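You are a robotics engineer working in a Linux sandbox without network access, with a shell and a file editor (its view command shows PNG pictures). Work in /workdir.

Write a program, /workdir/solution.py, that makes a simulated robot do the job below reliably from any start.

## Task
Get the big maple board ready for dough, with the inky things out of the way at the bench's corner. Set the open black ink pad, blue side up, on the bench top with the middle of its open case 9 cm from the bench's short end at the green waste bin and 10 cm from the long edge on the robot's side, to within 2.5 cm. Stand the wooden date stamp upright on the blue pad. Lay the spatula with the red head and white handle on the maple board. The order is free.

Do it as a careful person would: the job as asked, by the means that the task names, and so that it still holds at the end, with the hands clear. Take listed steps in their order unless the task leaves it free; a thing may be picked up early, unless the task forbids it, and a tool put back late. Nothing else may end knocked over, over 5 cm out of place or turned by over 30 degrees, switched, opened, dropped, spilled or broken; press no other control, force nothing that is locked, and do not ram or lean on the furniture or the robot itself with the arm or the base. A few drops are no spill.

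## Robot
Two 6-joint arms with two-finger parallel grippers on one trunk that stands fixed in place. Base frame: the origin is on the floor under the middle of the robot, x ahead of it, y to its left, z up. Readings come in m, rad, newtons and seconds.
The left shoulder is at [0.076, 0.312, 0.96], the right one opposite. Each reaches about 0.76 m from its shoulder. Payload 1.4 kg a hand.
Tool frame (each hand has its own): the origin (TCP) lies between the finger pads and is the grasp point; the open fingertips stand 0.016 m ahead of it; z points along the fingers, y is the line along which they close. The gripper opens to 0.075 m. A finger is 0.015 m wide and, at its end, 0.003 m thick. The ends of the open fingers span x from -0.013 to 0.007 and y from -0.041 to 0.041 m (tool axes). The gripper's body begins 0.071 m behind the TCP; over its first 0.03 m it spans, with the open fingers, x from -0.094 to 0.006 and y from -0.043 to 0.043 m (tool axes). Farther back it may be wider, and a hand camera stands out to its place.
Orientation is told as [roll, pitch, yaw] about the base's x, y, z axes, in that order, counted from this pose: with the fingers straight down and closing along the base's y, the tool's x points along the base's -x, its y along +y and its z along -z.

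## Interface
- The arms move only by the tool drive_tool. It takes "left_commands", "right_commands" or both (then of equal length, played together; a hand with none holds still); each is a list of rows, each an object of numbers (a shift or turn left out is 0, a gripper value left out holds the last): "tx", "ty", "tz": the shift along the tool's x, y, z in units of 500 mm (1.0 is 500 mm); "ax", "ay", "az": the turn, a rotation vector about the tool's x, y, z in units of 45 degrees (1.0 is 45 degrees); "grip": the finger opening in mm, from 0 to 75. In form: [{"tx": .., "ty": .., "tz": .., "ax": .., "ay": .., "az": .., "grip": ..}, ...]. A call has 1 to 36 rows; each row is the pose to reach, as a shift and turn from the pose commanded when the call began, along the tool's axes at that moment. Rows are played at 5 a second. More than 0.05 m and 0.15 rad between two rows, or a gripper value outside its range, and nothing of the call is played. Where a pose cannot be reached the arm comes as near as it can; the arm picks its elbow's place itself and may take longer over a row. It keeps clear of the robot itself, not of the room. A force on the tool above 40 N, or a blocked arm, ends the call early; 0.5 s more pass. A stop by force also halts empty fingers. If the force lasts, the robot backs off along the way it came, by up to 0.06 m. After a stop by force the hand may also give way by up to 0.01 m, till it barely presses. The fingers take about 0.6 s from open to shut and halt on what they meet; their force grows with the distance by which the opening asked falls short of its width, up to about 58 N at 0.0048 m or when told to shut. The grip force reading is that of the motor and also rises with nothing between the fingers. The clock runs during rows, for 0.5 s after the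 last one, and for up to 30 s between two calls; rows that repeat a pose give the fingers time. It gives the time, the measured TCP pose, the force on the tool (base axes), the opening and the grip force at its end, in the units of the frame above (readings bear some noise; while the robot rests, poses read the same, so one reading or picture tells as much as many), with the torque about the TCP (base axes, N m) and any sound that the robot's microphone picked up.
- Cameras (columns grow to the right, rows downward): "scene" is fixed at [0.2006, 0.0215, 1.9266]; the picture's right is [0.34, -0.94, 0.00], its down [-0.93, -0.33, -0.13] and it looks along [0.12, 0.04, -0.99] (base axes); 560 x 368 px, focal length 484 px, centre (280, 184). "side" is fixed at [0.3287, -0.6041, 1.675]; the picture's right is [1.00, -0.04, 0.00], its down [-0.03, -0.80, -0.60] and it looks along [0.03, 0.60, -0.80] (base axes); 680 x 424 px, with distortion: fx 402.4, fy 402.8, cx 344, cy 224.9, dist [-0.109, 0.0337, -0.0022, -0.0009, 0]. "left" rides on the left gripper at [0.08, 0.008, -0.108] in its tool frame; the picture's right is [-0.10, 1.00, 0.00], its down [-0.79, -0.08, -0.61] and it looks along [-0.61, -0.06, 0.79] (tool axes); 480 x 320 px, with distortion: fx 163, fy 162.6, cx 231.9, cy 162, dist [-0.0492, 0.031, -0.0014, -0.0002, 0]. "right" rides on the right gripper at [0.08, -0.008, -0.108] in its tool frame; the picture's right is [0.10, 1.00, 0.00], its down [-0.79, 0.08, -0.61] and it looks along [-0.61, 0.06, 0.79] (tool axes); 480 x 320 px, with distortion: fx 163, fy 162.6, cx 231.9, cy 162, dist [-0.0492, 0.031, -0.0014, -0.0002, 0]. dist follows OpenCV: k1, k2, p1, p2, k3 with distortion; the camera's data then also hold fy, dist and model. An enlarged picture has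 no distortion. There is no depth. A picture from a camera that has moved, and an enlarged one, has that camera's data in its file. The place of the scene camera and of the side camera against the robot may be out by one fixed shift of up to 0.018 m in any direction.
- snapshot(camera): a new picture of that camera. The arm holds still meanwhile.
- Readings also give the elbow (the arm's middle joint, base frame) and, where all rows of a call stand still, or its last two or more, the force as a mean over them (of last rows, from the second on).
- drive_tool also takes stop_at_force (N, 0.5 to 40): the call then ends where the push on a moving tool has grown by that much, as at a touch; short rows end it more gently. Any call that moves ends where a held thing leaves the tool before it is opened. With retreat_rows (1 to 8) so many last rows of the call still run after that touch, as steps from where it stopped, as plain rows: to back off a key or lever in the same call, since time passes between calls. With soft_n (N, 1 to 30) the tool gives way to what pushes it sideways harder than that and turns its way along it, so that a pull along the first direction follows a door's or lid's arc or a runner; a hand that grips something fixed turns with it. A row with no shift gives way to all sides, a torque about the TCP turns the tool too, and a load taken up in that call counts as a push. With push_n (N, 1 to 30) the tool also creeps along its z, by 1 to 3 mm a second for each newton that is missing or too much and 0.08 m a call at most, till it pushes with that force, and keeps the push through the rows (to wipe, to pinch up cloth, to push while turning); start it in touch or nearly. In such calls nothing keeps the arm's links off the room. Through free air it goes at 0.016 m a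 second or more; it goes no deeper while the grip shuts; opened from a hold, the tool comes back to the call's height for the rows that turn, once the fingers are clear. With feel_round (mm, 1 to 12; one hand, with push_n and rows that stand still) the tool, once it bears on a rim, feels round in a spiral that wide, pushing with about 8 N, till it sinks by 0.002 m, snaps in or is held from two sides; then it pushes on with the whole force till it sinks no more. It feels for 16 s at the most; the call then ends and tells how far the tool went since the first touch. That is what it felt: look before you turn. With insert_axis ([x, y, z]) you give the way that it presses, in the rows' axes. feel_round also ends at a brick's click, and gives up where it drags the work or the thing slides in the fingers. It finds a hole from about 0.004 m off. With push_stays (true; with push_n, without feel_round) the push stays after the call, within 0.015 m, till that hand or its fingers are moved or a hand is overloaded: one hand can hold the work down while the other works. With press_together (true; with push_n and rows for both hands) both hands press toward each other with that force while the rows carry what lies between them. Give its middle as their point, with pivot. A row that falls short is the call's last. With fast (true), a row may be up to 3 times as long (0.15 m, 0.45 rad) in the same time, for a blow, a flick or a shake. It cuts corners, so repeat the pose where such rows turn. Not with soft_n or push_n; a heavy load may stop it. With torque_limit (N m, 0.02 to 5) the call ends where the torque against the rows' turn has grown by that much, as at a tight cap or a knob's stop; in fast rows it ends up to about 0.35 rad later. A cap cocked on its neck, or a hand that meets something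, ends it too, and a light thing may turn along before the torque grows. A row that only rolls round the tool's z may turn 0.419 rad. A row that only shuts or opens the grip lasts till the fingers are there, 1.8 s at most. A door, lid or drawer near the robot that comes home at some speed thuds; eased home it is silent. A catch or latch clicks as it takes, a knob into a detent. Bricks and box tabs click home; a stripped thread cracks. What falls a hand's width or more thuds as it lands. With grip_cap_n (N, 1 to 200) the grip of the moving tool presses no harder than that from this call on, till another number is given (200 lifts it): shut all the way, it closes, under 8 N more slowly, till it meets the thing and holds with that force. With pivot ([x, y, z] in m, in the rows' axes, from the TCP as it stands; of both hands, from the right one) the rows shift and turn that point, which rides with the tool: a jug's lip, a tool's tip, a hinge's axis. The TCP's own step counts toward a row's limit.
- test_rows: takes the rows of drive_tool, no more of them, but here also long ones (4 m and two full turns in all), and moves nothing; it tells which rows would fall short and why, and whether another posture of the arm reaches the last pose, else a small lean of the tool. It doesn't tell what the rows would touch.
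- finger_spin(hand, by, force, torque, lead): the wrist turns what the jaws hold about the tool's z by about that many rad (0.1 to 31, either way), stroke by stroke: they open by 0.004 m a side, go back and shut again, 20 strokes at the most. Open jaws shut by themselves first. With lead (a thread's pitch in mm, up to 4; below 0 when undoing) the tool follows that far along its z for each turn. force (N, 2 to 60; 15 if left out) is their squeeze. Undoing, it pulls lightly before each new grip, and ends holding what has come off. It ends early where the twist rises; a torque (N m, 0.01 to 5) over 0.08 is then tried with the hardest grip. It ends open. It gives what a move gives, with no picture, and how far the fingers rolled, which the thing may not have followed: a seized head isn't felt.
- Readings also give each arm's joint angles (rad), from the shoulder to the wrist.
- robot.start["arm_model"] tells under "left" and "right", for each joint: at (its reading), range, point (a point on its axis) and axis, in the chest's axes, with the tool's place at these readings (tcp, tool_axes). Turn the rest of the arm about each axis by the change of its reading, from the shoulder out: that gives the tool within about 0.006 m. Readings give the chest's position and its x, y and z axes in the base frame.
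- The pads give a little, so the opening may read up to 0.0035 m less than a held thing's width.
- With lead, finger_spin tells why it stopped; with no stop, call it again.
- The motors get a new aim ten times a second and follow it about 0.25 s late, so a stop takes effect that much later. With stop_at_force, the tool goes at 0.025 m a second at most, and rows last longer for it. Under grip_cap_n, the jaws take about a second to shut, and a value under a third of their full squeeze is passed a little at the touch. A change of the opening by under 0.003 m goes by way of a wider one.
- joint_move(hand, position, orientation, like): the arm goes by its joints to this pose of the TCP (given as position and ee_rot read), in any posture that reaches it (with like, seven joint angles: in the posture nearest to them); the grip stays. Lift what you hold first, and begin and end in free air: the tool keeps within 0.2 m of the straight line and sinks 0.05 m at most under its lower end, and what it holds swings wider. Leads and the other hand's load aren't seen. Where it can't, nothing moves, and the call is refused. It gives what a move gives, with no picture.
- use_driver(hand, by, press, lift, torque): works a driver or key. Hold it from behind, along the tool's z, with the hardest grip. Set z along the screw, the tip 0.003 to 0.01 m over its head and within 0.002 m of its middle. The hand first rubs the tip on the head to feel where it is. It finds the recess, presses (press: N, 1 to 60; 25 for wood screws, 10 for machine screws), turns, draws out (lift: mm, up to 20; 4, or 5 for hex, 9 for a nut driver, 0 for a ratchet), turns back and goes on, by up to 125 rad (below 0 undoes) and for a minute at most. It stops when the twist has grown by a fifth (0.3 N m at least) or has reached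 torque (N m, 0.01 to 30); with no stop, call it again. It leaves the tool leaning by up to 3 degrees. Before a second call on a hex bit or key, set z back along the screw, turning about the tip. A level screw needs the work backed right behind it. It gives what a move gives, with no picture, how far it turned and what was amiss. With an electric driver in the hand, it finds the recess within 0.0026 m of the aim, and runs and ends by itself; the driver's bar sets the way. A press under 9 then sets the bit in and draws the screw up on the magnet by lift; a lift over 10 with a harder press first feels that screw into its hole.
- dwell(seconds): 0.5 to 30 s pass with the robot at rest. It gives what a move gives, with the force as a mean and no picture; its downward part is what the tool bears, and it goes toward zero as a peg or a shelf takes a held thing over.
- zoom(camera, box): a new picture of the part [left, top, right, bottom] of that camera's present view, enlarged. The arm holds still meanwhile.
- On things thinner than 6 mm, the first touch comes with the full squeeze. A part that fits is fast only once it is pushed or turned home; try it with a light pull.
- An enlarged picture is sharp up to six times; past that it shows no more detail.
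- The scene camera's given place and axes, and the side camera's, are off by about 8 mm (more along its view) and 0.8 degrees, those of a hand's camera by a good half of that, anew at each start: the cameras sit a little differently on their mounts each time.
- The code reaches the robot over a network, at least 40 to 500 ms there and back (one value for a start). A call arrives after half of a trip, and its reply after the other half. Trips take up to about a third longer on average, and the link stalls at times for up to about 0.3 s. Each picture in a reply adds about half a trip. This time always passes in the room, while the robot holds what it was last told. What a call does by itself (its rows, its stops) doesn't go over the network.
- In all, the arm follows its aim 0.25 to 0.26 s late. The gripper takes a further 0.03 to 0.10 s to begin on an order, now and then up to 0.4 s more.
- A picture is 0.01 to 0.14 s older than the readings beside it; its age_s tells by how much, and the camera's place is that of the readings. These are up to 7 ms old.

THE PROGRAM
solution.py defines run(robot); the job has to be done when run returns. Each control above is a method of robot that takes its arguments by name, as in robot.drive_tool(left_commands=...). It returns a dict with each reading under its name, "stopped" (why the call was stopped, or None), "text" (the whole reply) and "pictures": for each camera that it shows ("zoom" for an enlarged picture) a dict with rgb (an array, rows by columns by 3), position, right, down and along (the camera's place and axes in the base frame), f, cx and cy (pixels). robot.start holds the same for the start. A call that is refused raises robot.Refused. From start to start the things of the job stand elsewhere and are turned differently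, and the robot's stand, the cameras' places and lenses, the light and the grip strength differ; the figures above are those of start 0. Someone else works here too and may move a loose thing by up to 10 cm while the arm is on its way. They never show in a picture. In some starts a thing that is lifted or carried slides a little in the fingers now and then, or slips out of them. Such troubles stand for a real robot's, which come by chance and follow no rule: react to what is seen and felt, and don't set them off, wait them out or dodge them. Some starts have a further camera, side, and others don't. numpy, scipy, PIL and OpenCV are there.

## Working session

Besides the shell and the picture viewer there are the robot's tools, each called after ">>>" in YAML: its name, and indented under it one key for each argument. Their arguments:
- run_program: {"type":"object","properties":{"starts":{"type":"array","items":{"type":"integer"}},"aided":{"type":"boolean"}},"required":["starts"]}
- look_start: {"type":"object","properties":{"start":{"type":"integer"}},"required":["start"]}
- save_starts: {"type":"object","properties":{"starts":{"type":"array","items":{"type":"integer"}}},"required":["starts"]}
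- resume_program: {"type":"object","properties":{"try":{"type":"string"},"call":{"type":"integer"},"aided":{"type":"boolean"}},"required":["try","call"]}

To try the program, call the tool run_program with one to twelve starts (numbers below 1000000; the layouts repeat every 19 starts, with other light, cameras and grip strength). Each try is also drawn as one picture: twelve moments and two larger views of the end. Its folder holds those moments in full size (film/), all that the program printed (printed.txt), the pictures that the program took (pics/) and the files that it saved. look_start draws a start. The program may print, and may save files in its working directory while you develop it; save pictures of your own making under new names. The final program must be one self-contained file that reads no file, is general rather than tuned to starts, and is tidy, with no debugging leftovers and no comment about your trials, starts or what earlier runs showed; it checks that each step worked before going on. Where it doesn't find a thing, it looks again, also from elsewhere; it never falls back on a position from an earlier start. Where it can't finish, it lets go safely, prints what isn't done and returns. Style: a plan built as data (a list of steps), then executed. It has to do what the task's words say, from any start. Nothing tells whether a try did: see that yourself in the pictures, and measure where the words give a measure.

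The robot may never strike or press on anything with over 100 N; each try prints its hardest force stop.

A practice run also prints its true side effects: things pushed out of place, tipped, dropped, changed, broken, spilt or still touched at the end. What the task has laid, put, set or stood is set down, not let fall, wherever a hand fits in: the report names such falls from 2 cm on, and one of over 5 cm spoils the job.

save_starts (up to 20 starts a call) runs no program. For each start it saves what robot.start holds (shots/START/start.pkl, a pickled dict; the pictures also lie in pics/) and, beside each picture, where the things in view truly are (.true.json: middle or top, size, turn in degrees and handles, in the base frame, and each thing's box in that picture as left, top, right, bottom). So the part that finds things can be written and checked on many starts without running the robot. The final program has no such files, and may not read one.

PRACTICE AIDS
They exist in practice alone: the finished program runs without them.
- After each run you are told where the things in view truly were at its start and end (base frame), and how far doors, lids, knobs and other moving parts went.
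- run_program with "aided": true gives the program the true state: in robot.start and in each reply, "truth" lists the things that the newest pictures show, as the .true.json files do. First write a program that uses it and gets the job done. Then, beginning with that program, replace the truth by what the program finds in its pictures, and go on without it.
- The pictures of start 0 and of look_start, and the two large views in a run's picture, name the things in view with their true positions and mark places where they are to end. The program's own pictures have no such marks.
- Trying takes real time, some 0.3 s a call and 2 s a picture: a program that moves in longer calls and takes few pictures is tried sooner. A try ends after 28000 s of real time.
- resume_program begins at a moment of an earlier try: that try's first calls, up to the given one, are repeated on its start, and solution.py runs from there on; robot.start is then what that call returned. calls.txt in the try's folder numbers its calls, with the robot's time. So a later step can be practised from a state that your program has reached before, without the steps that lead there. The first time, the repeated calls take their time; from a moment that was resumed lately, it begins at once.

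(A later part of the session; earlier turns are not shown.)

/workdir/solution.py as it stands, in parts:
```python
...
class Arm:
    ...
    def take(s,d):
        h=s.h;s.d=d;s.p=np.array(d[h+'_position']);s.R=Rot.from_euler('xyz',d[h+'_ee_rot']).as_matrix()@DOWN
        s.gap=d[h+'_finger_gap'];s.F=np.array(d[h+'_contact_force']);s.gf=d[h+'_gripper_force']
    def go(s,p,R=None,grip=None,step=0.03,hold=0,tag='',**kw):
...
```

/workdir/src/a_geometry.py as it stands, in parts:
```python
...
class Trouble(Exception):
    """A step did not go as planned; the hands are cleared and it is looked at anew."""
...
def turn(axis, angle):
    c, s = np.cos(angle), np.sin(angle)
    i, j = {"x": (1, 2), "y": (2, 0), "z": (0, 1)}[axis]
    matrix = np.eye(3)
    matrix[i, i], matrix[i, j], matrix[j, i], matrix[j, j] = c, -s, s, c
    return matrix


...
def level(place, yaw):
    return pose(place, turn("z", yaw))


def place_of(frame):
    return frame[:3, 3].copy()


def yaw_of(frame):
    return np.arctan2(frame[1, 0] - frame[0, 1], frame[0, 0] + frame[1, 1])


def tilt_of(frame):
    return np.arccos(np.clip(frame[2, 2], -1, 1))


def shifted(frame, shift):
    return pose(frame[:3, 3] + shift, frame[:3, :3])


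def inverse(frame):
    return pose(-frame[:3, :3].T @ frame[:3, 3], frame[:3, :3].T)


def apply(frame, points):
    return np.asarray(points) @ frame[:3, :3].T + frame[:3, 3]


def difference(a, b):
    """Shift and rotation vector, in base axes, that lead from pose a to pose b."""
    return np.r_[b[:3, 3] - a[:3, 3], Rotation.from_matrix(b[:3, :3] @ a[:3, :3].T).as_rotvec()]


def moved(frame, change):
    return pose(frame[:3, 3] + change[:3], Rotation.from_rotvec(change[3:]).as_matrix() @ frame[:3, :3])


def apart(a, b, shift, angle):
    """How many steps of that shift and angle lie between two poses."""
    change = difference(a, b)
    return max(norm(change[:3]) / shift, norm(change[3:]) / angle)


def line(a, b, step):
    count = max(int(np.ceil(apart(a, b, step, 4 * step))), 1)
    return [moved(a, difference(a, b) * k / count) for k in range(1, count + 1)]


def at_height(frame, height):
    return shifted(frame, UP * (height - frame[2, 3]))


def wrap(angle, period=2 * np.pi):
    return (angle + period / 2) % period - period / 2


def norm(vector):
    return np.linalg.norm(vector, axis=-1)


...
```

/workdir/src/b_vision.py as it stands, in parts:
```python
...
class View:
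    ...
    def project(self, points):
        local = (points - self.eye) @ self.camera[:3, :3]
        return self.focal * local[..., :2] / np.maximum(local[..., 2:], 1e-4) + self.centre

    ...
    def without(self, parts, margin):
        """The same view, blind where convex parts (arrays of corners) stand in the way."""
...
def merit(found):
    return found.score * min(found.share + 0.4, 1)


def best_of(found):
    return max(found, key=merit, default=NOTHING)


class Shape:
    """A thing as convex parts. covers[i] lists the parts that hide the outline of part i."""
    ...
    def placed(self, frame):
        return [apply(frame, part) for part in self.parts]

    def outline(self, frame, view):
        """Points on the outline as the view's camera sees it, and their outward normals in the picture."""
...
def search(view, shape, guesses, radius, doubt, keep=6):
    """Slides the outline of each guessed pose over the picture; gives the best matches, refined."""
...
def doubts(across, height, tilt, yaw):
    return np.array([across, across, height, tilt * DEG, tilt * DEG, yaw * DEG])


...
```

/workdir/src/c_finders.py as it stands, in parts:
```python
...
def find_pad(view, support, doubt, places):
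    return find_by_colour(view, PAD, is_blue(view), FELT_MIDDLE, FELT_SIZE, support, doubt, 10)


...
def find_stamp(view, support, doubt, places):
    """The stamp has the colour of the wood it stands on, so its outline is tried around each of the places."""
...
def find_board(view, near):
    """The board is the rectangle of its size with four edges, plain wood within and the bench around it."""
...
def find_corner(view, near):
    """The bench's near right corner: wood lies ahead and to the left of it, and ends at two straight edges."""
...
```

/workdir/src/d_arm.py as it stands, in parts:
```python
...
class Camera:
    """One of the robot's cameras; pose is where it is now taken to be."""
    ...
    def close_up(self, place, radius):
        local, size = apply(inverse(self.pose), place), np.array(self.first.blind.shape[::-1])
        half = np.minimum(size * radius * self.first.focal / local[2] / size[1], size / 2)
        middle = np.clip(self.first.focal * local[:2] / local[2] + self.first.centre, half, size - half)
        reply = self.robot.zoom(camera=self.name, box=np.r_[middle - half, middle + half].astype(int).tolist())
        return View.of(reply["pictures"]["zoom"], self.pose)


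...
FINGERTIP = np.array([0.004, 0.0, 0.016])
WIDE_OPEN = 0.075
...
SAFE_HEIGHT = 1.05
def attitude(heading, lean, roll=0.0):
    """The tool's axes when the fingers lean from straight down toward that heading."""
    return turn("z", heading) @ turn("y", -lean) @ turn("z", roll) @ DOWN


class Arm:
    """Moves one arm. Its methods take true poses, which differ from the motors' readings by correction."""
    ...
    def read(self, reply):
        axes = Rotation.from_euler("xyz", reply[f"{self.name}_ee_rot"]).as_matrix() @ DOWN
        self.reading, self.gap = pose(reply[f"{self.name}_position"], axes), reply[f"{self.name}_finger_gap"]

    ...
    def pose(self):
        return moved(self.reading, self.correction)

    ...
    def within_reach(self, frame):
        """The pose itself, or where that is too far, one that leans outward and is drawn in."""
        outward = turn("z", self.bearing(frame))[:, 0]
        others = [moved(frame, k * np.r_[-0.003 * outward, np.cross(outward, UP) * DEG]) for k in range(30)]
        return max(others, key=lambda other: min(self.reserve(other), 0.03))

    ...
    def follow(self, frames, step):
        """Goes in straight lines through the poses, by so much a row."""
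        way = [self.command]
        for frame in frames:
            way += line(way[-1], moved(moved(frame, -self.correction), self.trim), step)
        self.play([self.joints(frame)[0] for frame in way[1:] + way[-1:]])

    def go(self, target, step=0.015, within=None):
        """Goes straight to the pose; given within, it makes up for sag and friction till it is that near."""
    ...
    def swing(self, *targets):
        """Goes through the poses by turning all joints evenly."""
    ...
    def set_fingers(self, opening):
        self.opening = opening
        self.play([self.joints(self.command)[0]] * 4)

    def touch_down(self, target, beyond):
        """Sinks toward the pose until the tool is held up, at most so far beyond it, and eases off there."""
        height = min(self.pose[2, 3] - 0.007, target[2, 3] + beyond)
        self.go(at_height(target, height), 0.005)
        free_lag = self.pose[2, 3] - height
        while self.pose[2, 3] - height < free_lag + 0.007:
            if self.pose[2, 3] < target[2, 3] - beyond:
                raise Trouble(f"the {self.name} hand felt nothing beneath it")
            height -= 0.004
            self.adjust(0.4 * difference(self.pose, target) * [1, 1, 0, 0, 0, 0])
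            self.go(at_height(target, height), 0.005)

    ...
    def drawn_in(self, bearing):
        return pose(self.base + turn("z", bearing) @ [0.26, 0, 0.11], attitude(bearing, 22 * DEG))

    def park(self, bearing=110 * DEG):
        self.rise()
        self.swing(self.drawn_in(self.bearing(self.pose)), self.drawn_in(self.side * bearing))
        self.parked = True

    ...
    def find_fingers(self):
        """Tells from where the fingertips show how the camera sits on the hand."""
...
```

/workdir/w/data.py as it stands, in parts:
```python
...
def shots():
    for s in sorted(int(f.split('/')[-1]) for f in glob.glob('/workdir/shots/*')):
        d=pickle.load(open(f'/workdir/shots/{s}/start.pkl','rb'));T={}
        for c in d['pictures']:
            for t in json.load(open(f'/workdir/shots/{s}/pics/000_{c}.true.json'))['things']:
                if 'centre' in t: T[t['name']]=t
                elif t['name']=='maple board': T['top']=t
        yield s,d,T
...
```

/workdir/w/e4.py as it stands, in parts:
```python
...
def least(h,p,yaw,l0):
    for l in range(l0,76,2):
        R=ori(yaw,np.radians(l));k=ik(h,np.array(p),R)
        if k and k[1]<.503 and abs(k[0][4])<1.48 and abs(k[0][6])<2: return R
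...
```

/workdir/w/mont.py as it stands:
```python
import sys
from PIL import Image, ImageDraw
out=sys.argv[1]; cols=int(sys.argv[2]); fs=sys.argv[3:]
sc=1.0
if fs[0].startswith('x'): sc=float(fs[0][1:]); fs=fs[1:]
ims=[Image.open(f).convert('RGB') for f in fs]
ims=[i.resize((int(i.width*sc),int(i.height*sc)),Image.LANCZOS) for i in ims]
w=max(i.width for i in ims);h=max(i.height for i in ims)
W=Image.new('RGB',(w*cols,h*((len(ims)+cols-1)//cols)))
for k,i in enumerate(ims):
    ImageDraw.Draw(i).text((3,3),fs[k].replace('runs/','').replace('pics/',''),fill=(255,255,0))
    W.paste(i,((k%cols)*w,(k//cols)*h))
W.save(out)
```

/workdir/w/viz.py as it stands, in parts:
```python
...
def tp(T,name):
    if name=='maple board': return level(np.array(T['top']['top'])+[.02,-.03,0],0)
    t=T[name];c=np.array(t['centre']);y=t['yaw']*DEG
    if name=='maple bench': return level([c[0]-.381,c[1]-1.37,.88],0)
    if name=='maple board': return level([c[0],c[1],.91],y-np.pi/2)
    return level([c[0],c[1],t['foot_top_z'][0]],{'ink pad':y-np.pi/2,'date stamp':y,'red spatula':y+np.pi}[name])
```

```bash
cd /workdir && python3 - <<'E'
s=open('src/d_arm.py').read()
s=s.replace('''            self.go(at_height(target, height), 0.005)

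    def rise''','''            self.go(at_height(target, height), 0.005)
        self.go(at_height(target, self.pose[2, 3] - free_lag - 0.002), 0.005)

    def rise''')
open('src/d_arm.py','w').write(s)
E
cat > src/e_planner.py <<'E'


# ---------------------------------------------------------------- the things and how they are held

# grips: (cost, the tool's pose in the thing's frame); width: the finger gaps that tell of a good hold;
# flat things are pinched with the fingertips resting on what lies beneath.
Thing = namedtuple("Thing", "name shape finder grips opening width flat")


def pinch(tip, heading, lean, bank=0):
    axes = turn("x", bank * DEG) @ attitude(heading * DEG, lean * DEG)
    return pose(tip - axes @ FINGERTIP, axes)


RIM_GRIPS = [(abs(lean - 26) / 50 + abs(skew) / 12 + heading / 360,
              pinch((-0.019 - heading / 9000, side * 0.054, 0.003), heading + skew, lean))
             for side in (-1, 1) for heading in (0, 180) for skew in range(-16, 17, 8) for lean in range(18, 60, 4)]
KNOB_GRIPS = [(abs(lean - 36) / 50 + abs(roll) / 24, pose(KNOB_MIDDLE, attitude(heading * DEG, lean * DEG, roll * DEG)))
              for heading in range(0, 360, 10) for lean in range(12, 62, 4) for roll in (-12, 0, 12)]
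HANDLE_GRIPS = [(abs(lean - 12) / 50 + abs(bank) / 10, pinch((0.016, 0, 0), heading, lean, bank))
                for heading in (0, 180) for lean in range(0, 50, 6) for bank in range(-18, 19, 6)]

INK_PAD = Thing("ink pad", PAD, find_pad, RIM_GRIPS, 0.028, (0.0007, 0.006), True)
DATE_STAMP = Thing("date stamp", STAMP, find_stamp, KNOB_GRIPS, 0.07, (0.024, 0.036), False)
RED_SPATULA = Thing("spatula", SPATULA, find_spatula, HANDLE_GRIPS, 0.036, (0.01, 0.021), True)
THINGS = [INK_PAD, DATE_STAMP, RED_SPATULA]


# ---------------------------------------------------------------- choosing grips, places and ways

Choice = namedtuple("Choice", "cost arm grip goal")
IMPOSSIBLE = 12.0
CARRY_HEIGHT = BOARD_TOP + 0.02


def hand_balls(arm, opening):
    """Balls (x, y, z, radius in the tool's frame) that fill the fingers, the gripper, the wrist and the camera."""
    finger = np.array([(0, 2, 7, 5), (-15, 5, -20, 13), (-30, 10, -50, 19), (-60, 10, -55, 18)]) / 1000
    half = np.vstack([finger + [0, opening / 2, 0, 0], np.array([(-15, 25, -85, 22), (-72, 25, -85, 22)]) / 1000])
    rest = np.array([(-44, 0, -125, 40), (-44, 0, -175, 45), (45, 0, -112, 12), (80, 8 * arm.side, -108, 15)])
    return np.vstack([half, half * [1, -1, 1, 1], rest / 1000])


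class Planner:
    """Weighs the ways to move one thing among the others. Costs of IMPOSSIBLE and more rule a way out."""

    def __init__(self, where, thing):
        self.thing, self.start, self.corner = thing, where[thing.name], place_of(where["corner"])
        deep, wide, thick = BOARD_SIZE * [0.5, 0.5, 1]
        blocks = [(where["corner"], (0, 0, -1), (1, 3, 0)), (where["board"], (-deep, -wide, -thick), (deep, wide, 0))]
        # Bread and baskets stand behind the board and beyond its left end.
        blocks += [(where["board"], (deep, -1, -thick), (1, 2, 0.1)),
                   (where["board"], (-deep, wide + 0.015, -thick), (1, 2, 0.1))]
        blocks += [(where[other.name], part.min(0), part.max(0))
                   for other in THINGS if other is not thing and other.name in where for part in other.shape.parts]
        self.frames, self.lows, self.highs = (np.array(column, float) for column in zip(*blocks))
        self.load = box(*np.linspace(thing.shape.low, thing.shape.high, 7).T[:2], [0])

    def distances(self, points):
        """From each block to each point; below zero inside it."""
        local = (points - self.frames[:, None, :3, 3]) @ self.frames[:, :3, :3]
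        outside = np.maximum(self.lows[:, None] - local, local - self.highs[:, None])
        return norm(np.maximum(outside, 0)) + np.minimum(outside.max(2), 0)

    def effort(self, arm, tool):
        """Grows as the pose nears the joints' limits or other things."""
        reserve = arm.reserve(tool)
        if reserve < 0.015:
            return IMPOSSIBLE + 100 * (0.015 - reserve)
        balls = hand_balls(arm, self.thing.opening)
        gaps = self.distances(apply(tool, balls[:, :3])) - balls[:, 3]
        if gaps.min() < 0:
            return IMPOSSIBLE - 1000 * gaps.min()
        nearness = np.clip(1 - gaps / 0.03, 0, 1) ** 2
        return 8 * max(0.1 - reserve, 0) + 0.4 * nearness[:2].sum() + 3 * nearness[2:].max()

    def best_goal(self, arm, grip, goals, limit=np.inf):
        best = Choice(limit, arm, grip, None)
        for cost, goal in sorted(goals, key=lambda one: one[0]):
            for frame in (at_height(goal, CARRY_HEIGHT), goal):
                cost += self.effort(arm, frame @ grip) if cost < best.cost else 0
            if cost < best.cost:
                best = Choice(cost, arm, grip, goal)
        return best

    def best_choice(self, arms, goals, earlier=None):
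        """The arm, grip and goal that cost least, keeping to an earlier choice unless another is clearly better."""
        picks, best = [], Choice(IMPOSSIBLE, None, None, None)
        for arm, (cost, grip) in itertools.product(arms, self.thing.grips):
            if earlier:
                cost += 0.5 * min(apart(earlier.grip, grip, 0.05, 0.4), 2) + (arm is not earlier.arm)
            for frame in (at_height(self.start, CARRY_HEIGHT), self.start):
                cost += self.effort(arm, frame @ grip) if cost < IMPOSSIBLE else 0
            picks.append(Choice(cost, arm, grip, None))
        for pick in sorted(picks, key=lambda one: one.cost):
            if pick.cost < best.cost:
                whole = self.best_goal(pick.arm, pick.grip, goals, best.cost - pick.cost)
                best = best if whole.goal is None else whole._replace(cost=pick.cost + whole.cost)
        return best if best.arm else None

    def best_way(self, arm, grip, start, goal):
        """The cost and the tool's poses of a low, level carry that stays over the bench and passes other things."""
        start, goal = at_height(start, CARRY_HEIGHT), at_height(goal, CARRY_HEIGHT)
        change, ways = difference(start, goal), []
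        aside = np.r_[np.cross(change[:3], UP) / (norm(change[:3]) + 1e-6), 0, 0, 0]
        for bow, first, last in itertools.product(np.linspace(-0.15, 0.15, 11), (0, 0.3), (0.7, 1)):
            stops = [start] + [moved(start, share * change + bow * aside) for share in (first, last)] + [goal]
            frames = [frame for a, b in zip(stops, stops[1:]) for frame in line(a, b, 0.02)]
            gaps = np.array([self.distances(apply(frame, self.load))[2:][self.highs[2:, 2] > 0.017].min()
                             for frame in frames])
            overhang = max((self.corner + 0.04 - place_of(frame))[:2].max() for frame in frames)
            cost = (max(self.effort(arm, frame @ grip) for frame in frames) + 0.05 * len(frames) + abs(bow)
                    + np.sum(np.clip(1 - gaps / 0.04, 0, 1) ** 2) + IMPOSSIBLE * (gaps.min() < 0.004)
                    + 100 * max(overhang, 0))
            ways.append((cost, [frame @ grip for frame in stops]))
        return min(ways, key=lambda way: way[0])


def margin_on_board(board, points):
    """How far the outermost of the points lies within the board's edges."""
    return (BOARD_SIZE[:2] / 2 - abs(apply(inverse(board), points)[..., :2])).min()


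def spots_on_board(where, thing, wish):
    """Free places on the board as (cost, pose), the cheaper the nearer to the wished place."""
    planner, spots = Planner(where, thing), []
    for place in apply(where["board"], box(np.linspace(-0.09, 0.03, 5), np.linspace(-0.2, 0.2, 9), [0])):
        for twist in np.arange(-60, 61, 15) * DEG:
            spot = level(place, yaw_of(where[thing.name]) + twist)
            points = apply(spot, planner.load)
            room = min(margin_on_board(where["board"], points), planner.distances(points)[2:].min() - 0.015)
            if room > 0.012:
                spots.append((30 * max(0.06 - room, 0) + 5 * norm((place - wish)[:2]) + 0.5 * abs(twist), spot))
    return spots
E
cat > src/f_worker.py <<'E'


# ---------------------------------------------------------------- looking and handling

SURE = 0.66


def fit_near(view, shape, expected, radius, doubt=LOOSE):
    guesses = [shifted(expected, depth * view.camera[:3, 2]) @ level((0, 0, 0), twist)
               for depth in np.array([-1, 0, 1]) * doubt[2] for twist in (-0.12, 0, 0.12)]
    return best_of(search(view, shape, guesses, radius, doubt))


class Worker:
    """The robot with what it knows: where maps the names of things and furniture to their poses."""

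    def __init__(self, robot):
        self.left, self.right = self.arms = [Arm(robot, name) for name in ("left", "right")]
        self.cameras = [Camera(robot, name) for name in ("scene", "side") if name in robot.start["pictures"]]
        self.where, self.set_by_hand, self.aligned = {}, set(), False

    def support(self, place, height_known=False):
        """The height of the board or of the bench, whichever bears a thing at that place."""
        if "board" not in self.where:
            return BOARD_TOP
        hint = place[2] - (BOARD_TOP + BENCH_HEIGHT) / 2 if height_known else 0
        return BOARD_TOP if margin_on_board(self.where["board"], place) + hint > 0 else BENCH_HEIGHT

    def places_around(self, frame, xs, ys):
        return np.array([np.r_[place[:2], self.support(place)] for place in apply(frame, box(xs, ys, [0]))])

    def views(self):
        """Views of the bench as (camera, view, doubt): from the fixed cameras, then from the raised hands."""
        for camera in self.cameras:
            yield camera, camera.view(), RESTING
        for arm, bearing in itertools.product(self.arms[::-1], (-30 * DEG, -5 * DEG)):
            self.bring(arm, shifted(arm.drawn_in(arm.side * bearing), 0.02 * UP))
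            yield None, arm.view(), LOOSE

    def find_furniture(self):
        for camera, view, doubt in self.views():
            pad = find_pad(view, self.support, doubt, None)
            board = find_board(view.without(PAD.placed(pad.pose), 0.004), place_of(pad.pose))
            if merit(pad) > SURE and board.score > 0.5:
                near = shifted(board.pose, -BOARD_SIZE * [0.5, 0.5, 1] - [0.1, 0.1, 0])
                corner = find_corner(view, place_of(near))
                self.where.update(board=board.pose, corner=corner.pose if corner.score > 0.4 else near)
                return camera if corner.score > 0.4 else None
        raise Trouble("the board with the ink pad is not to be seen")

    def measure_corner(self):
        """Brings the right hand's camera straight above the bench's corner, where its errors count least."""
        for _ in range(5):
            above = pose(place_of(self.where["corner"]) + [0.055, 0.055, 0.075], attitude(45 * DEG, 0))
            above = self.right.within_reach(above)
            if apart(self.right.pose, above, 0.08, 0.5) > 1:
                self.bring(self.right, at_height(above, SAFE_HEIGHT))
            self.right.go(above)
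            view = self.right.view()
            found = find_corner(view, view.eye)
            if found.score < 0.55:
                self.where["corner"] = shifted(self.where["corner"], [0, -0.06, 0])
                continue
            self.where["corner"] = level(place_of(found.pose), yaw_of(self.where["board"]))
            if norm((place_of(found.pose) - view.eye)[:2]) < 0.035:
                return
        raise Trouble("the bench's corner is not to be seen")

    def get_ready(self):
        for arm in self.arms:
            for bearing in (95, 125, 110):
                arm.park(bearing * DEG)
                if arm.find_fingers():
                    break
        camera = self.find_furniture()
        seen = self.where["corner"]
        self.measure_corner()
        if camera:
            shift = difference(seen, self.where["corner"])[:3]
            camera.pose, self.where["board"] = shifted(camera.pose, shift), shifted(self.where["board"], shift)
            self.aligned = camera

    def spot(self, thing, camera, view, doubt):
        """Looks for a thing anywhere in a view, and takes a closer look where the camera allows it."""
        places = self.places_around(self.where["board"], np.linspace(-0.18, 0.09, 4), np.linspace(-0.41, 0.21, 7))
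        if INK_PAD.name in self.where:
            places = np.vstack([places, apply(self.where[INK_PAD.name], FELT_MIDDLE)])
        found = thing.finder(view, self.support, doubt, places)
        if camera and found.score > 0 and (thing is DATE_STAMP or merit(found) < SURE):
            near = camera.close_up(apply(found.pose, thing.shape.middle), norm(thing.shape.high) + 0.01)
            found = fit_near(near, thing.shape, found.pose, 0.01, doubt)
        return found

    def survey(self):
        """Finds the things anew, looking from further places as long as one of them is missing."""
        self.clear_hands()
        sought = list(THINGS)
        for camera, view, doubt in self.views():
            for thing in sought:
                found = self.spot(thing, camera, view, doubt)
                if merit(found) > SURE and (camera is self.aligned or thing.name not in self.set_by_hand):
                    self.where[thing.name] = found.pose
            sought = [thing for thing in THINGS if thing.name not in self.where]
            if not sought:
                break

    def clear_hands(self, but=None):
        for arm in self.arms:
            if arm is not but and not arm.parked:
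                arm.park()

    def bring(self, arm, target):
        """Takes a hand high over everything to a pose in free air."""
        self.clear_hands(but=arm)
        target = arm.within_reach(target)
        if arm.parked:
            arm.swing(arm.drawn_in(arm.bearing(target)), target)
        else:
            arm.rise()
            arm.swing(target)

    def sight(self, arm, thing, view):
        """Measures a resting thing in a hand's view. As it is level and its height known, it also tells the
        hand's true tilt and height."""
        expected = self.where[thing.name]
        found = fit_near(view, thing.shape, expected, 0.04)
        if merit(found) < 0.85:
            places = self.places_around(expected, (-0.06, 0, 0.06), (-0.06, 0, 0.06))
            other = thing.finder(view, self.support, LOOSE, places)
            if merit(other) > merit(found) + 0.02:
                found = fit_near(view, thing.shape, other.pose, 0.01)
        if merit(found) < SURE:
            raise Trouble(f"the {arm.name} hand does not see the {thing.name}")
        from_tool = inverse(arm.pose) @ found.pose
        if tilt_of(found.pose) < 10 * DEG:
            arm.correction[3:] += np.cross(found.pose[:3, 2], UP)
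            place = place_of(arm.pose @ from_tool)
            arm.correction[2] += self.rest_height(thing, place) - place[2]
        self.where[thing.name] = arm.pose @ from_tool

    def rest_height(self, thing, place):
        pad = self.where.get(INK_PAD.name)
        if thing is DATE_STAMP and pad is not None:
            if (abs(apply(inverse(pad), place) - FELT_MIDDLE)[:2] < FELT_SIZE / 2).all():
                return apply(pad, FELT_MIDDLE)[2]
        return self.support(place, height_known=True)

    def mind_stamp(self, view):
        """Notes where the stamp now stands, so that other loads are carried around it."""
        places = self.places_around(self.where[DATE_STAMP.name], (-0.06, 0, 0.06), (-0.06, 0, 0.06))
        found = find_stamp(view, self.support, doubts(0.02, 0.004, 2, 10), places)
        if merit(found) > SURE + 0.06:
            self.where[DATE_STAMP.name] = found.pose

    def choose(self, thing, goals_of, earlier):
        """A grip that reaches the goal, or else a free spot on the board nearer to it; and the goals that it serves."""
        planner, goals = Planner(self.where, thing), goals_of(self.where)
        choice = planner.best_choice(self.arms, goals, earlier)
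        if not choice and goals:
            wish = place_of(goals[0][1])

            def goals_of(where):
                return spots_on_board(where, thing, wish)

            choice = planner.best_choice(self.arms, goals_of(self.where), earlier)
        if not choice:
            raise Trouble(f"no hand can get at the {thing.name}")
        return choice, goals_of

    def approach(self, thing, goals_of):
        """Comes close to the thing in stages, looking after each; it starts over from above if the thing has moved."""
        choice = None
        for _ in range(8):
            choice, served = self.choose(thing, goals_of, choice)
            arm, grasp = choice.arm, self.where[thing.name] @ choice.grip
            near = arm.within_reach(shifted(grasp, 0.015 * UP - 0.03 * grasp[:3, 2]))
            above = arm.within_reach(at_height(shifted(near, -0.03 * grasp[:3, 2]), SAFE_HEIGHT))
            if apart(arm.pose, near, 0.02, 0.22) < 1:
                return choice, served
            if min(apart(arm.pose, above, 0.06, 0.5), apart(arm.pose, near, 0.035, 0.4)) < 1:
                arm.go(near, within=0.006)
            else:
                self.bring(arm, above)
            view = arm.view()
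            self.sight(arm, thing, view)
            if thing is INK_PAD and DATE_STAMP.name in self.where:
                self.mind_stamp(view)
        raise Trouble(f"the hand did not get near the {thing.name}")

    def check_hold(self, arm, thing, grip):
        """How the thing now sits in the fingers, and a view of what lies beyond it."""
        if arm.gap < thing.width[0] / 3:
            raise Trouble(f"the {thing.name} is no longer in the hand")
        view = arm.view()
        guesses = [arm.pose @ pose(axes=turn("y", swing * DEG)) @ inverse(grip) for swing in range(-24, 25, 6)]
        found = best_of(search(view, thing.shape, guesses, 0.02, doubts(0.008, 0.008, 5, 5)))
        if merit(found) > SURE:
            grip = inverse(found.pose) @ arm.pose
        return grip, view.without(thing.shape.placed(arm.pose @ inverse(grip)), 0.0015)

    def pick_up(self, arm, thing, grip):
        """Grasps the thing and lifts it to the carrying height; gives the grip that came of it."""
        arm.opening = thing.opening
        for _ in range(3):
            arm.go(shifted(self.where[thing.name] @ grip, 0.016 * thing.flat * UP), 0.008, within=0.002)
            self.sight(arm, thing, arm.view())
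            miss = apart(arm.pose, shifted(self.where[thing.name] @ grip, 0.016 * thing.flat * UP), 0.004, 0.1)
            if miss > 6:
                raise Trouble(f"the {thing.name} has moved")
            if miss < 1 + thing.flat:
                break
        if thing.flat:
            arm.touch_down(self.where[thing.name] @ grip, 0.012)
        arm.set_fingers(0)
        if not thing.width[0] < arm.gap < thing.width[1]:
            raise Trouble(f"the fingers missed the {thing.name}")
        grip = inverse(self.where[thing.name]) @ arm.pose
        arm.go(at_height(self.where[thing.name], CARRY_HEIGHT) @ grip, 0.008, within=0.005)
        return self.check_hold(arm, thing, grip)[0]

    def carry(self, arm, thing, grip, goals_of):
        planner, now = Planner(self.where, thing), arm.pose @ inverse(grip)
        goal = planner.best_goal(arm, grip, goals_of(self.where)).goal
        cost, way = planner.best_way(arm, grip, level(place_of(now), yaw_of(now)), goal)
        arm.follow(way, 0.014)
        return goal

    def set_down(self, arm, thing, grip, goal, goals_of):
        """Lowers the thing in two stages, aiming anew before each, and lets go once it rests."""
        for stage in range(2):
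            grip, view = self.check_hold(arm, thing, grip)
            if goals_of is stamp_goals:
                on_pad = inverse(self.where[INK_PAD.name]) @ goal
                self.sight(arm, INK_PAD, view)
                goal = self.where[INK_PAD.name] @ on_pad
            arm.go(shifted(goal @ grip, 0.017 * UP), 0.008, within=0.003)
        arm.touch_down(goal @ grip, 0.03)
        self.where[thing.name] = goal
        arm.set_fingers(min(arm.gap + 0.012, thing.opening) if thing.flat else thing.opening)
        raised = shifted(arm.pose, 0.025 * UP)
        arm.follow([raised, shifted(raised, -0.03 * raised[:3, 2])], 0.008)
        self.sight(arm, thing, arm.view())
        self.set_by_hand.add(thing.name)

    def transfer(self, thing, goals_of):
        """Moves a thing to the best of its goals or, where no grip reaches one, a stage toward them."""
        self.set_by_hand.discard(thing.name)
        choice, goals_of = self.approach(thing, goals_of)
        grip = self.pick_up(choice.arm, thing, choice.grip)
        goal = self.carry(choice.arm, thing, grip, goals_of)
        self.set_down(choice.arm, thing, grip, goal, goals_of)

    def let_go(self):
        """Sets down whatever a hand still holds, right where it is."""
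        for arm in self.arms:
            if arm.opening == 0:
                if arm.gap > 0.0007:
                    arm.touch_down(arm.pose, 0.08)
                arm.set_fingers(min(arm.gap + 0.016, WIDE_OPEN))
E
cat > src/g_plan.py <<'E'


# ---------------------------------------------------------------- the job

def pad_goals(where):
    place, square = apply(where["corner"], PAD_GOAL), yaw_of(where["corner"])
    return [(abs(skew) / 15, level(place, square + (half_turn + skew) * DEG))
            for half_turn in (0, 180) for skew in range(-20, 21, 10)]


def stamp_goals(where):
    return [(abs(skew) / 15, where[INK_PAD.name] @ level(FELT_MIDDLE, (along + skew) * DEG))
            for along in (-90, 90) for skew in range(-18, 19, 6)]


def spatula_goals(where):
    return spots_on_board(where, RED_SPATULA, apply(where["board"], [-0.02, 0.03, 0]))


def pad_is_set(where):
    """Within half the allowance at first; once the stamp stands on it, within the allowance less the doubt."""
    miss = place_of(where[INK_PAD.name]) - apply(where["corner"], PAD_GOAL)
    loaded = DATE_STAMP.name in where and stamp_is_stood(where)
    return norm(miss) < (0.021 if loaded else 0.0125) and tilt_of(where[INK_PAD.name]) < 4 * DEG


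def stamp_is_stood(where):
    if INK_PAD.name not in where:
        return False
    on_pad = inverse(where[INK_PAD.name]) @ where[DATE_STAMP.name]
    sole = apply(on_pad, STAMP.parts[0]) - FELT_MIDDLE
    return (abs(sole[:, :2]) < FELT_SIZE / 2 + 0.005).all() and tilt_of(on_pad) < 6 * DEG


def spatula_is_laid(where):
    spatula = where[RED_SPATULA.name]
    return margin_on_board(where["board"], apply(spatula, SPATULA.corners)) > 0.005 and tilt_of(spatula) < 6 * DEG


Step = namedtuple("Step", "words thing goals holds")
PLAN = [
    Step("set the ink pad at the bench's corner", INK_PAD, pad_goals, pad_is_set),
    Step("stand the date stamp on the blue pad", DATE_STAMP, stamp_goals, stamp_is_stood),
    Step("lay the spatula on the maple board", RED_SPATULA, spatula_goals, spatula_is_laid),
]
ATTEMPTS = 6


def still_open(where):
    return [step for step in PLAN if step.thing.name not in where or not step.holds(where)]


def run(robot):
    worker, attempts = Worker(robot), {step.words: 0 for step in PLAN}

    def attempt(action, *arguments):
        try:
            action(*arguments)
            return True
        except (Trouble, robot.Refused) as trouble:
            print(f"Trouble: {trouble}")
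            return False

    ready = any(attempt(worker.get_ready) for _ in range(2))
    while ready and any(attempt(worker.survey) for _ in range(2)):
        steps = [step for step in still_open(worker.where)
                 if attempts[step.words] < ATTEMPTS and step.thing.name in worker.where]
        if not steps:
            break
        attempts[steps[0].words] += 1
        if not attempt(worker.transfer, steps[0].thing, steps[0].goals):
            attempt(worker.let_go)
            del worker.where[steps[0].thing.name]
    attempt(worker.clear_hands)
    undone = [step.words for step in still_open(worker.where)]
    print("Not done: " + "; ".join(undone) if undone else "All done.")
E
cat > w/plan.py <<'E'
from viz import *
import types,sys
def world(d,T):
    W=Worker(types.SimpleNamespace(start=d))
    W.where={'corner':tp(T,'maple bench'),'board':tp(T,'maple board'),'ink pad':tp(T,'ink pad'),'date stamp':tp(T,'date stamp'),'spatula':tp(T,'red spatula')}
    return W
def desc(F):
    z=F[:3,2];return 'h%.0f l%.0f r%.0f'%(np.arctan2(-F[0,1],F[1,1])/DEG,np.arccos(-z[2]*.99999)/DEG,np.arcsin(F[2,1])/DEG)
def sim(W,verbose=True):
    ok=True
    for st in PLAN:
        for k in range(4):
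            t0=time.time()
            try: c,g=W.choose(st.thing,st.goals,None)
            except Trouble as e: print('   !!',e,place_of(W.where[st.thing.name]));ok=False;break
            P=Planner(W.where,st.thing);S=W.where[st.thing.name];cost,way=P.best_way(c.arm,c.grip,S,c.goal)
            if verbose or cost>8: print('  ',st.thing.name[:4],c.arm.name[0],'%.1f'%c.cost,desc(S@c.grip),'>',desc(c.goal@c.grip),'relay' if g is not st.goals else '','way %.1f'%cost,'%.1fs'%(time.time()-t0),end=';')
            W.where[st.thing.name]=c.goal
            if st.holds(W.where): break
        else: print('  !! loops',st.words);ok=False
    return ok
if __name__=='__main__':
    for s,d,T in shots():
        if s>18: break
        if 'red spatula' not in T: print(s,'no spatula');continue
        print(s,end='');sim(world(d,T));print()
E
python3 w/plan.py
```

```text
0   ink  r 0.9 h-0 l26 r0 > h-0 l26 r0  way 0.7 0.3s;   date r 0.2 h21 l44 r0 > h90 l44 r0  way 0.9 0.5s;   spat l 1.7 h-90 l12 r0 > h-90 l12 r0  way 0.5 0.3s;
1   ink  r 1.0 h-0 l34 r0 > h-0 l34 r0  way 0.7 0.2s;   date l 0.3 h-0 l52 r0 > h-60 l52 r0  way 0.9 0.4s;   spat l 1.8 h-90 l12 r0 > h-90 l12 r0  way 0.5 0.3s;
2   ink  r 0.9 h-0 l26 r0 > h-0 l26 r0  way 0.7 0.3s;   date r 0.4 h21 l56 r0 > h-0 l56 r0  way 0.8 0.4s;   spat l 1.9 h-90 l18 r0 > h-90 l18 r0  way 0.5 0.3s;
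3   ink  r 0.9 h-0 l26 r0 > h-0 l26 r0  way 0.8 0.3s;   date r 0.3 h14 l52 r0 > h80 l52 r0  way 0.9 0.4s;   spat l 1.3 h-91 l12 r0 > h-91 l12 r0  way 1.1 0.3s;
4   ink  r 0.9 h-0 l26 r0 > h-0 l26 r0  way 0.7 0.3s;   date l 0.6 h-8 l60 r0 > h-60 l60 r0  way 1.0 0.4s;   spat l 1.8 h-90 l12 r0 > h-90 l12 r0  way 0.5 0.3s;
5   ink  r 1.7 h-0 l50 r0 > h-0 l50 r0  way 4.3 0.3s;   date r 0.0 h-22 l36 r0 > h-50 l36 r0  way 0.5 0.5s;   spat l 1.9 h-90 l18 r0 > h-90 l18 r0  way 0.5 0.3s;
6   ink  r 1.0 h-0 l34 r0 > h-0 l34 r0  way 0.7 0.3s;   date l 0.6 h-23 l56 r0 > h-20 l56 r0  way 1.0 0.4s;   spat l 1.7 h-89 l12 r0 > h-89 l12 r0  way 0.5 0.3s;
7   ink  r 1.1 h-0 l38 r0 > h-0 l38 r0  way 0.7 0.2s;   !! no hand can get at the date stamp [ 0.745 -0.018  0.91 ]
   spat l 4.1 h-91 l27 r12 > h-91 l27 r12  way 3.3 0.4s;
8   ink  r 1.0 h-0 l30 r0 > h-0 l30 r0  way 0.5 0.2s;   date l 1.6 h-22 l60 r0 > h-22 l60 r0 relay way 0.5 0.6s;   date r 0.3 h28 l52 r0 > h80 l52 r0  way 0.7 0.4s;   spat l 2.4 h-90 l13 r6 > h-90 l13 r6  way 0.6 0.3s;
9   ink  r 0.9 h-0 l26 r0 > h-0 l26 r0  way 0.7 0.3s;   date r 0.3 h12 l52 r0 > h20 l52 r0  way 0.8 0.4s;   spat l 2.3 h-94 l13 r6 > h-94 l13 r6  way 4.1 0.3s;
10   ink  r 0.9 h-0 l26 r0 > h-0 l26 r0  way 0.7 0.3s;   date l 0.5 h-59 l60 r0 > h-40 l60 r0  way 0.9 0.4s;   spat l 1.7 h-85 l24 r0 > h-85 l24 r0  way 0.6 0.3s;
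11   ink  r 1.0 h-0 l34 r0 > h-0 l34 r0  way 0.7 0.3s;   date l 0.4 h-63 l56 r0 > h-20 l56 r0  way 0.9 0.4s;   spat l 1.8 h-90 l12 r0 > h-90 l12 r0  way 0.5 0.3s;
12   ink  r 0.9 h-0 l26 r0 > h-0 l26 r0  way 0.5 0.2s;   date l 1.0 h21 l60 r0 > h-84 l60 r0  way 1.3 0.5s;   spat l 1.8 h-90 l12 r0 > h-90 l12 r0  way 0.5 0.3s;
13   ink  r 0.9 h-0 l26 r0 > h-0 l26 r0  way 0.7 0.2s;   date r 0.5 h10 l60 r0 > h30 l60 r0  way 0.9 0.4s;   spat l 3.9 h-95 l27 r12 > h-95 l27 r12  way 4.9 0.4s;
14   ink  r 1.1 h-0 l38 r0 > h-0 l38 r0  way 0.8 0.3s;   date l 3.0 h3 l60 r0 > h-72 l60 r0  way 1.4 0.4s;   spat l 1.4 h-90 l12 r0 > h-90 l12 r0  way 1.5 0.3s;
15   ink  r 0.9 h-0 l26 r0 > h-0 l26 r0  way 0.7 0.3s;   date r 0.5 h47 l60 r0 > h-50 l60 r0  way 1.2 0.5s;   spat l 1.9 h-90 l18 r0 > h-90 l18 r0  way 0.5 0.3s;
16   ink  r 0.9 h-0 l26 r0 > h-0 l26 r0  way 0.8 0.3s;   date r 0.4 h12 l56 r0 > h50 l56 r0  way 0.7 0.4s;   spat l 1.8 h-90 l12 r0 > h-90 l12 r0  way 0.5 0.3s;
17   ink  r 1.0 h-0 l30 r0 > h-0 l30 r0  way 0.8 0.3s;   date r 0.3 h4 l52 r0 > h-40 l52 r0  way 0.7 0.4s;   spat l 1.8 h-90 l12 r0 > h-90 l12 r0  way 0.5 0.3s;
18   ink  r 0.9 h-0 l26 r0 > h-0 l26 r0  way 0.7 0.3s;   date r 0.4 h19 l56 r0 > h20 l56 r0  way 0.7 0.4s;   spat l 1.8 h-90 l12 r0 > h-90 l12 r0  way 0.5 0.3s;
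```

```bash
cd /workdir && cat > w/dev.py <<'E'


# ---- dev wrapper
import pickle, traceback
np.set_printoptions(precision=3, suppress=True, linewidth=170)
_TR = {}; _LOG = open('log.txt', 'w'); _N = [0]; _IMS = []; _REC = []
def _log(*a): print(f'[{_N[0]}]', *a, file=_LOG, flush=True)
def _tp(name):
    name = {'spatula': 'red spatula', 'corner': 'maple bench'}.get(name, name)
    if name not in _TR: return np.eye(4)
    t = _TR[name]; c = np.array(t['centre']); y = t.get('yaw', 0) * DEG
    if name == 'maple bench': return level([c[0] - .381, c[1] - 1.37, .88], 0)
    return level([c[0], c[1], t['foot_top_z'][0] if 'foot_top_z' in t else c[2]], {'ink pad': y - np.pi / 2, 'date stamp': y, 'red spatula': y + np.pi}[name])
def _tt(name):
    t = _TR.get({'spatula': 'red spatula'}.get(name, name), {})
    return f"TRUE {t.get('centre')} yaw {t.get('yaw')} tilt {t.get('tilt')} z {t.get('foot_top_z')}"
def _f(v): return '(' + ' '.join('%.0f' % x for x in v[:3] * 1000) + ' | ' + ' '.join('%.1f' % x for x in v[3:] / DEG) + ')'
def _p(F): return '%s h%.0f l%.0f r%.0f' % (F[:3, 3], np.arctan2(-F[0, 1], F[1, 1]) / DEG, np.arccos(-F[2, 2] * .99999) / DEG, np.arcsin(F[2, 1]) / DEG)
def _draw(view, items, label):
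    im = (view.rgb * (1 - .4 * view.blind[..., None])).astype(np.uint8).copy()
    for shape, T in items:
        for q in view.project(shape.outline(T, view)[0]):
            if abs(q).max() < 3000: cv2.circle(im, (int(round(q[0])), int(round(q[1]))), 0, (0, 255, 0), -1)
    cv2.putText(im, f'{_N[0]} {label}', (100, 40), 0, .5, (255, 0, 255), 1)
    cv2.imwrite(f'o{_N[0]:03d}_{label.replace(" ", "")}.jpg', im[..., ::-1], [cv2.IMWRITE_JPEG_QUALITY, 92])
class _Robot:
    def __init__(s, r): s.r = r; s.start = r.start; s.Refused = r.Refused; s.take(r.start)
    def take(s, d):
        for t in d.get('truth') or []:
            if 'centre' in t: _TR[t['name']] = t
    def __getattr__(s, n):
        def f(**k):
            d = getattr(s.r, n)(**k); _N[0] += 1; s.take(d); s.last = d
            if d.get('stopped'): _log('STOPPED', d['stopped'])
            if 'sound' in d.get('text', '').lower(): _log('SOUND', [l for l in d['text'].split('\n') if 'sound' in l.lower()])
            return d
        return f
def _wrap(cls, name, after=None, before=None):
    old = getattr(cls, name)
    def new(self, *a, **k):
        if before: before(self, *a, **k)
        try: r = old(self, *a, **k)
        except Trouble as e:
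            if not getattr(e, 'told', 0): _log('TROUBLE in', name, e); e.told = 1
            if name == 'sight': _draw(a[2], [(a[1].shape, self.where[a[1].name])], 'FAIL' + a[1].name)
            raise
        if after: after(self, r, *a, **k)
        return r
    setattr(cls, name, new)
_best = [NOTHING]
_search = search
def search(*a, **k):
    r = _search(*a, **k)
    if r and merit(r[0]) > merit(_best[0]): _best[0] = r[0]
    return r
def _reset(*a, **k): _best[0] = NOTHING
def _sc(): return '%.2f/%.2f' % _best[0][1:]
def _a_play(s, r, P):
    d = s.robot.last
    _log('   play', s.name[0], len(P), _p(s.reading), 'lag', _f(difference(s.command, s.reading)), 'F', d[s.name + '_contact_force'], 'gap', s.gap, d[s.name + '_gripper_force'])
def _keep(kind, arm, thing, view, expected): _REC.append(dict(n=_N[0], kind=kind, thing=thing.name, view=(view.rgb, view.camera, view.focal, view.centre, view.blind.astype(np.float16)), expected=expected, tool=arm and arm.pose, truth=dict(_TR)))
def _b_sight(s, arm, thing, view, *a, **k): _reset(); _keep('sight', arm, thing, view, s.where[thing.name])
def _a_sight(s, r, arm, thing, view, *a, **k):
    _log('sight', thing.name, _sc(), 'err', _f(difference(_tp(thing.name), s.where[thing.name])), 'corr', _f(arm.correction), _tt(thing.name))
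    _draw(view, [(thing.shape, view.camera @ inverse(arm.pose @ arm.mount) @ s.where[thing.name])], thing.name)
def _a_hold(s, r, arm, thing, grip):
    now = arm.pose @ inverse(r[0])
    _log('hold', thing.name, _sc(), 'change', _f(difference(arm.pose @ inverse(grip), now)), 'tilt %.1f' % (tilt_of(now) / DEG), 'err', _f(difference(_tp(thing.name), now)), _tt(thing.name))
    _draw(r[1], [(thing.shape, now)], 'hold')
def _a_spot(s, r, thing, camera, *a):
    _log('spot', thing.name, camera and camera.name, '%.2f/%.2f' % r[1:], 'err', _f(difference(_tp(thing.name), r.pose)), _tt(thing.name))
_wrap(Arm, 'play', _a_play)
_wrap(Arm, 'find_fingers', lambda s, r: _log('fingers', s.name, r, _sc(), s.mount[:3, 3] * 1000), _reset)
_wrap(Arm, 'touch_down', lambda s, r, t, *a, **k: _log('touched', _f(difference(t, s.pose))))
_wrap(Worker, 'sight', _a_sight, _b_sight)
_wrap(Worker, 'check_hold', _a_hold, _reset)
_wrap(Worker, 'spot', _a_spot)
_wrap(Worker, 'choose', lambda s, r, thing, g, *a: _log('choose', thing.name, r[0].arm.name, '%.1f' % r[0].cost, _p(s.where[thing.name] @ r[0].grip), '>', _p(r[0].goal @ r[0].grip), '' if r[1] is g else 'RELAY'))
_fc = find_corner
def find_corner(view, near):
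    r = _fc(view, near); _log('corner %.2f' % r.score, 'err', _f(difference(_tp('corner'), r.pose)), 'eye', view.eye - place_of(r.pose))
    _draw(view, [(Shape([box((0, .2), (0, .2), (-.001, 0))], [[]], .004, .003), r.pose)], 'corner'); return r
_run = run
def run(robot):
    R = _Robot(robot)
    try: _run(R)
    except Exception: _log('CRASH', traceback.format_exc()); print(traceback.format_exc())
    pad = place_of(_tp('ink pad')) - place_of(_tp('corner')) - PAD_GOAL; st = inverse(_tp('ink pad')) @ _tp('date stamp')
    _log('END t', R.last.get('t'), 'pad', (pad * 1000).round(), 'yaw %.0f' % (yaw_of(_tp('ink pad')) / DEG), 'stamp', ((st[:3, 3] - FELT_MIDDLE) * 1000).round(), 'yaw %.0f' % (wrap(yaw_of(st) - np.pi / 2, np.pi) / DEG), 'tilt', _TR.get('date stamp', {}).get('tilt'),
         'spatula', ((place_of(_tp('spatula')) - place_of(_tp('corner')) - [.216, .449, .03]) * 1000).round())
    pickle.dump(_REC, open('rec.pkl', 'wb'))
E
cat > w/build.sh <<'E'
#!/bin/bash
cd /workdir
if [ "$1" = final ]; then cat src/*.py > solution.py; else cat src/*.py w/dev.py $1 > solution.py; fi
python3 -c "import ast;ast.parse(open('solution.py').read())" && wc -l solution.py
E
chmod +x w/build.sh; w/build.sh
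```

```text
1236 solution.py
```

>>> run_program:
  starts: [0]
  aided: true

```text
start 0: the program ran to its end; ended at 70 s after 39 calls; force stops 0; side effects: none; picture: runs/011_start0/film.png
truly, at the start (base frame, m): ink pad middle [0.534, -0.049, 0.918], turned 90.0 degrees; maple bench middle [0.669, 1.07, 0.44], turned 90.0 degrees; date stamp middle [0.502, 0.067, 0.949], turned 21.0 degrees; ink pad top [0.57, -0.049, 0.924], turned 90.0 degrees; red spatula middle [0.32, 0.097, 0.884], turned -90.0 degrees; maple board top [0.484, 0.179, 0.91], turned 90.0 degrees; proofing basket middle [0.513, 0.551, 0.971], turned 80.0 degrees; proofing basket middle [0.513, 0.55, 0.952], turned 80.0 degrees; proofing basket middle [0.513, 0.55, 0.932], turned 80.0 degrees; proofing basket middle [0.513, 0.55, 0.913], turned 80.0 degrees; measuring jug middle [0.4, 0.84, 0.952], turned 110.0 degrees; maple board middle [0.504, 0.149, 0.895], turned 90.0 degrees; small white loaf middle [0.692, -0.098, 0.924]
truly, at the end (base frame, m): ink pad middle [0.534, -0.049, 0.918], turned 90.0 degrees; maple bench middle [0.669, 1.07, 0.44], turned 90.0 degrees; date stamp middle [0.502, 0.067, 0.949], turned 21.0 degrees; ink pad top [0.57, -0.049, 0.924], turned 90.0 degrees; red spatula middle [0.32, 0.097, 0.884], turned -90.0 degrees; maple board top [0.484, 0.179, 0.91], turned 90.0 degrees
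Trouble: the bench's corner is not to be seen
Trouble: the bench's corner is not to be seen
Not done: set the ink pad at the bench's corner; stand the date stamp on the blue pad; lay the spatula on the maple board
```

```bash
cd /workdir && wc -l src/*.py | tail -1; cat runs/011_start0/log.txt | cut -c1-170 | head -24; ls runs/011_start0/; python3 w/mont.py w/a.png 3 x0.8 $(ls runs/011_start0/o*.jpg | head -3)
```

```text
 1145 total
[1]    play l 4 [0.219 0.446 1.05 ] h1 l8 r5 lag (1 -0 0 | -0.4 0.1 -0.1) F [0.4, 1.8, 2.5] gap 0.0751 0.0
[2]    play l 14 [0.038 0.558 1.071] h95 l22 r0 lag (1 -1 1 | 0.1 0.2 -0.1) F [0.7, -0.4, -0.9] gap 0.0751 0.1
[3] fingers left False 0.55/1.00 [  80.18     8.166 -107.271]
[4]    play l 6 [-0.088  0.514  1.071] h125 l22 r0 lag (1 1 1 | 0.3 0.3 -0.2) F [0.6, 0.0, 1.1] gap 0.0751 0.1
[5] fingers left True 0.62/1.00 [  72.805   10.75  -106.621]
[6]    play r 10 [ 0.358 -0.402  1.045] h1 l8 r-3 lag (0 -0 -5 | 0.4 0.7 0.2) F [0.7, -0.3, -1.8] gap 0.0751 0.1
[7]    play r 15 [ 0.037 -0.561  1.071] h-95 l22 r-0 lag (-0 -2 1 | -0.1 0.2 0.3) F [0.5, -4.0, 2.0] gap 0.0751 0.1
[8] fingers right True 0.65/1.00 [  78.414   -8.038 -103.72 ]
[9] corner 0.80 err (-8 7 0 | 0.0 0.0 0.0) eye [-0.079  0.315  1.047]
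[10]    play r 20 [ 0.314 -0.243  1.05 ] h44 l7 r-4 lag (-1 -0 -0 | 0.3 -0.3 -0.6) F [-0.7, -0.4, -2.6] gap 0.0751 0.0
[11]    play r 8 [ 0.335 -0.237  0.958] h45 l1 r-0 lag (-0 1 3 | 0.1 -0.5 -0.0) F [-4.6, -1.3, -1.3] gap 0.0751 0.0
[12] corner 0.50 err (63 58 0 | 0.0 0.0 8.0) eye [-0.067 -0.057  0.182]
[13]    play r 6 [ 0.336 -0.297  0.954] h45 l1 r0 lag (1 1 -1 | -0.3 0.7 -0.1) F [3.1, 1.5, 1.1] gap 0.0751 0.1
[14] corner 0.69 err (50 -6 0 | 0.0 0.0 2.0) eye [-0.051 -0.052  0.178]
[15]    play r 7 [ 0.392 -0.253  0.956] h45 l0 r-0 lag (-1 -1 1 | 0.0 -0.3 0.1) F [-3.7, -1.5, -1.6] gap 0.0751 0.1
[16] corner 0.58 err (14 2 0 | 0.0 0.0 2.0) eye [ 0.041 -0.016  0.179]
[17]    play r 4 [ 0.357 -0.246  0.953] h45 l1 r0 lag (1 -3 -2 | -0.2 0.8 0.1) F [4.0, 0.3, 2.2] gap 0.0751 0.1
[18] corner 0.65 err (73 8 0 | 0.0 0.0 4.0) eye [-0.052 -0.015  0.177]
[19]    play r 6 [ 0.416 -0.235  0.956] h45 l1 r-0 lag (-0 2 1 | 0.1 -0.5 -0.1) F [-4.5, -0.6, -1.8] gap 0.0751 0.2
[20] corner 0.59 err (13 8 0 | 0.0 0.0 0.0) eye [ 0.064 -0.005  0.179]
[21]    play l 6 [0.036 0.559 1.068] h95 l22 r-0 lag (-2 0 -2 | -0.4 -0.2 0.3) F [-0.5, 0.7, -1.1] gap 0.0751 0.0
[22] fingers left True 0.57/1.00 [  74.834   10.056 -107.193]
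[23]    play r 7 [ 0.39  -0.24   1.047] h45 l9 r-5 lag (1 0 -3 | 0.2 0.5 0.1) F [2.3, 0.2, 0.8] gap 0.0751 0.0
[24]    play r 20 [ 0.038 -0.558  1.07 ] h-95 l22 r-0 lag (1 1 0 | 0.1 0.2 0.2) F [0.1, -1.8, 1.1] gap 0.0751 0.0
calls.txt
film
film.png
log.txt
o009_corner.jpg
o012_corner.jpg
o014_corner.jpg
o016_corner.jpg
o018_corner.jpg
o020_corner.jpg
o026_corner.jpg
o029_corner.jpg
o031_corner.jpg
o033_corner.jpg
o035_corner.jpg
o037_corner.jpg
pics
printed.txt
rec.pkl
solution.py
```

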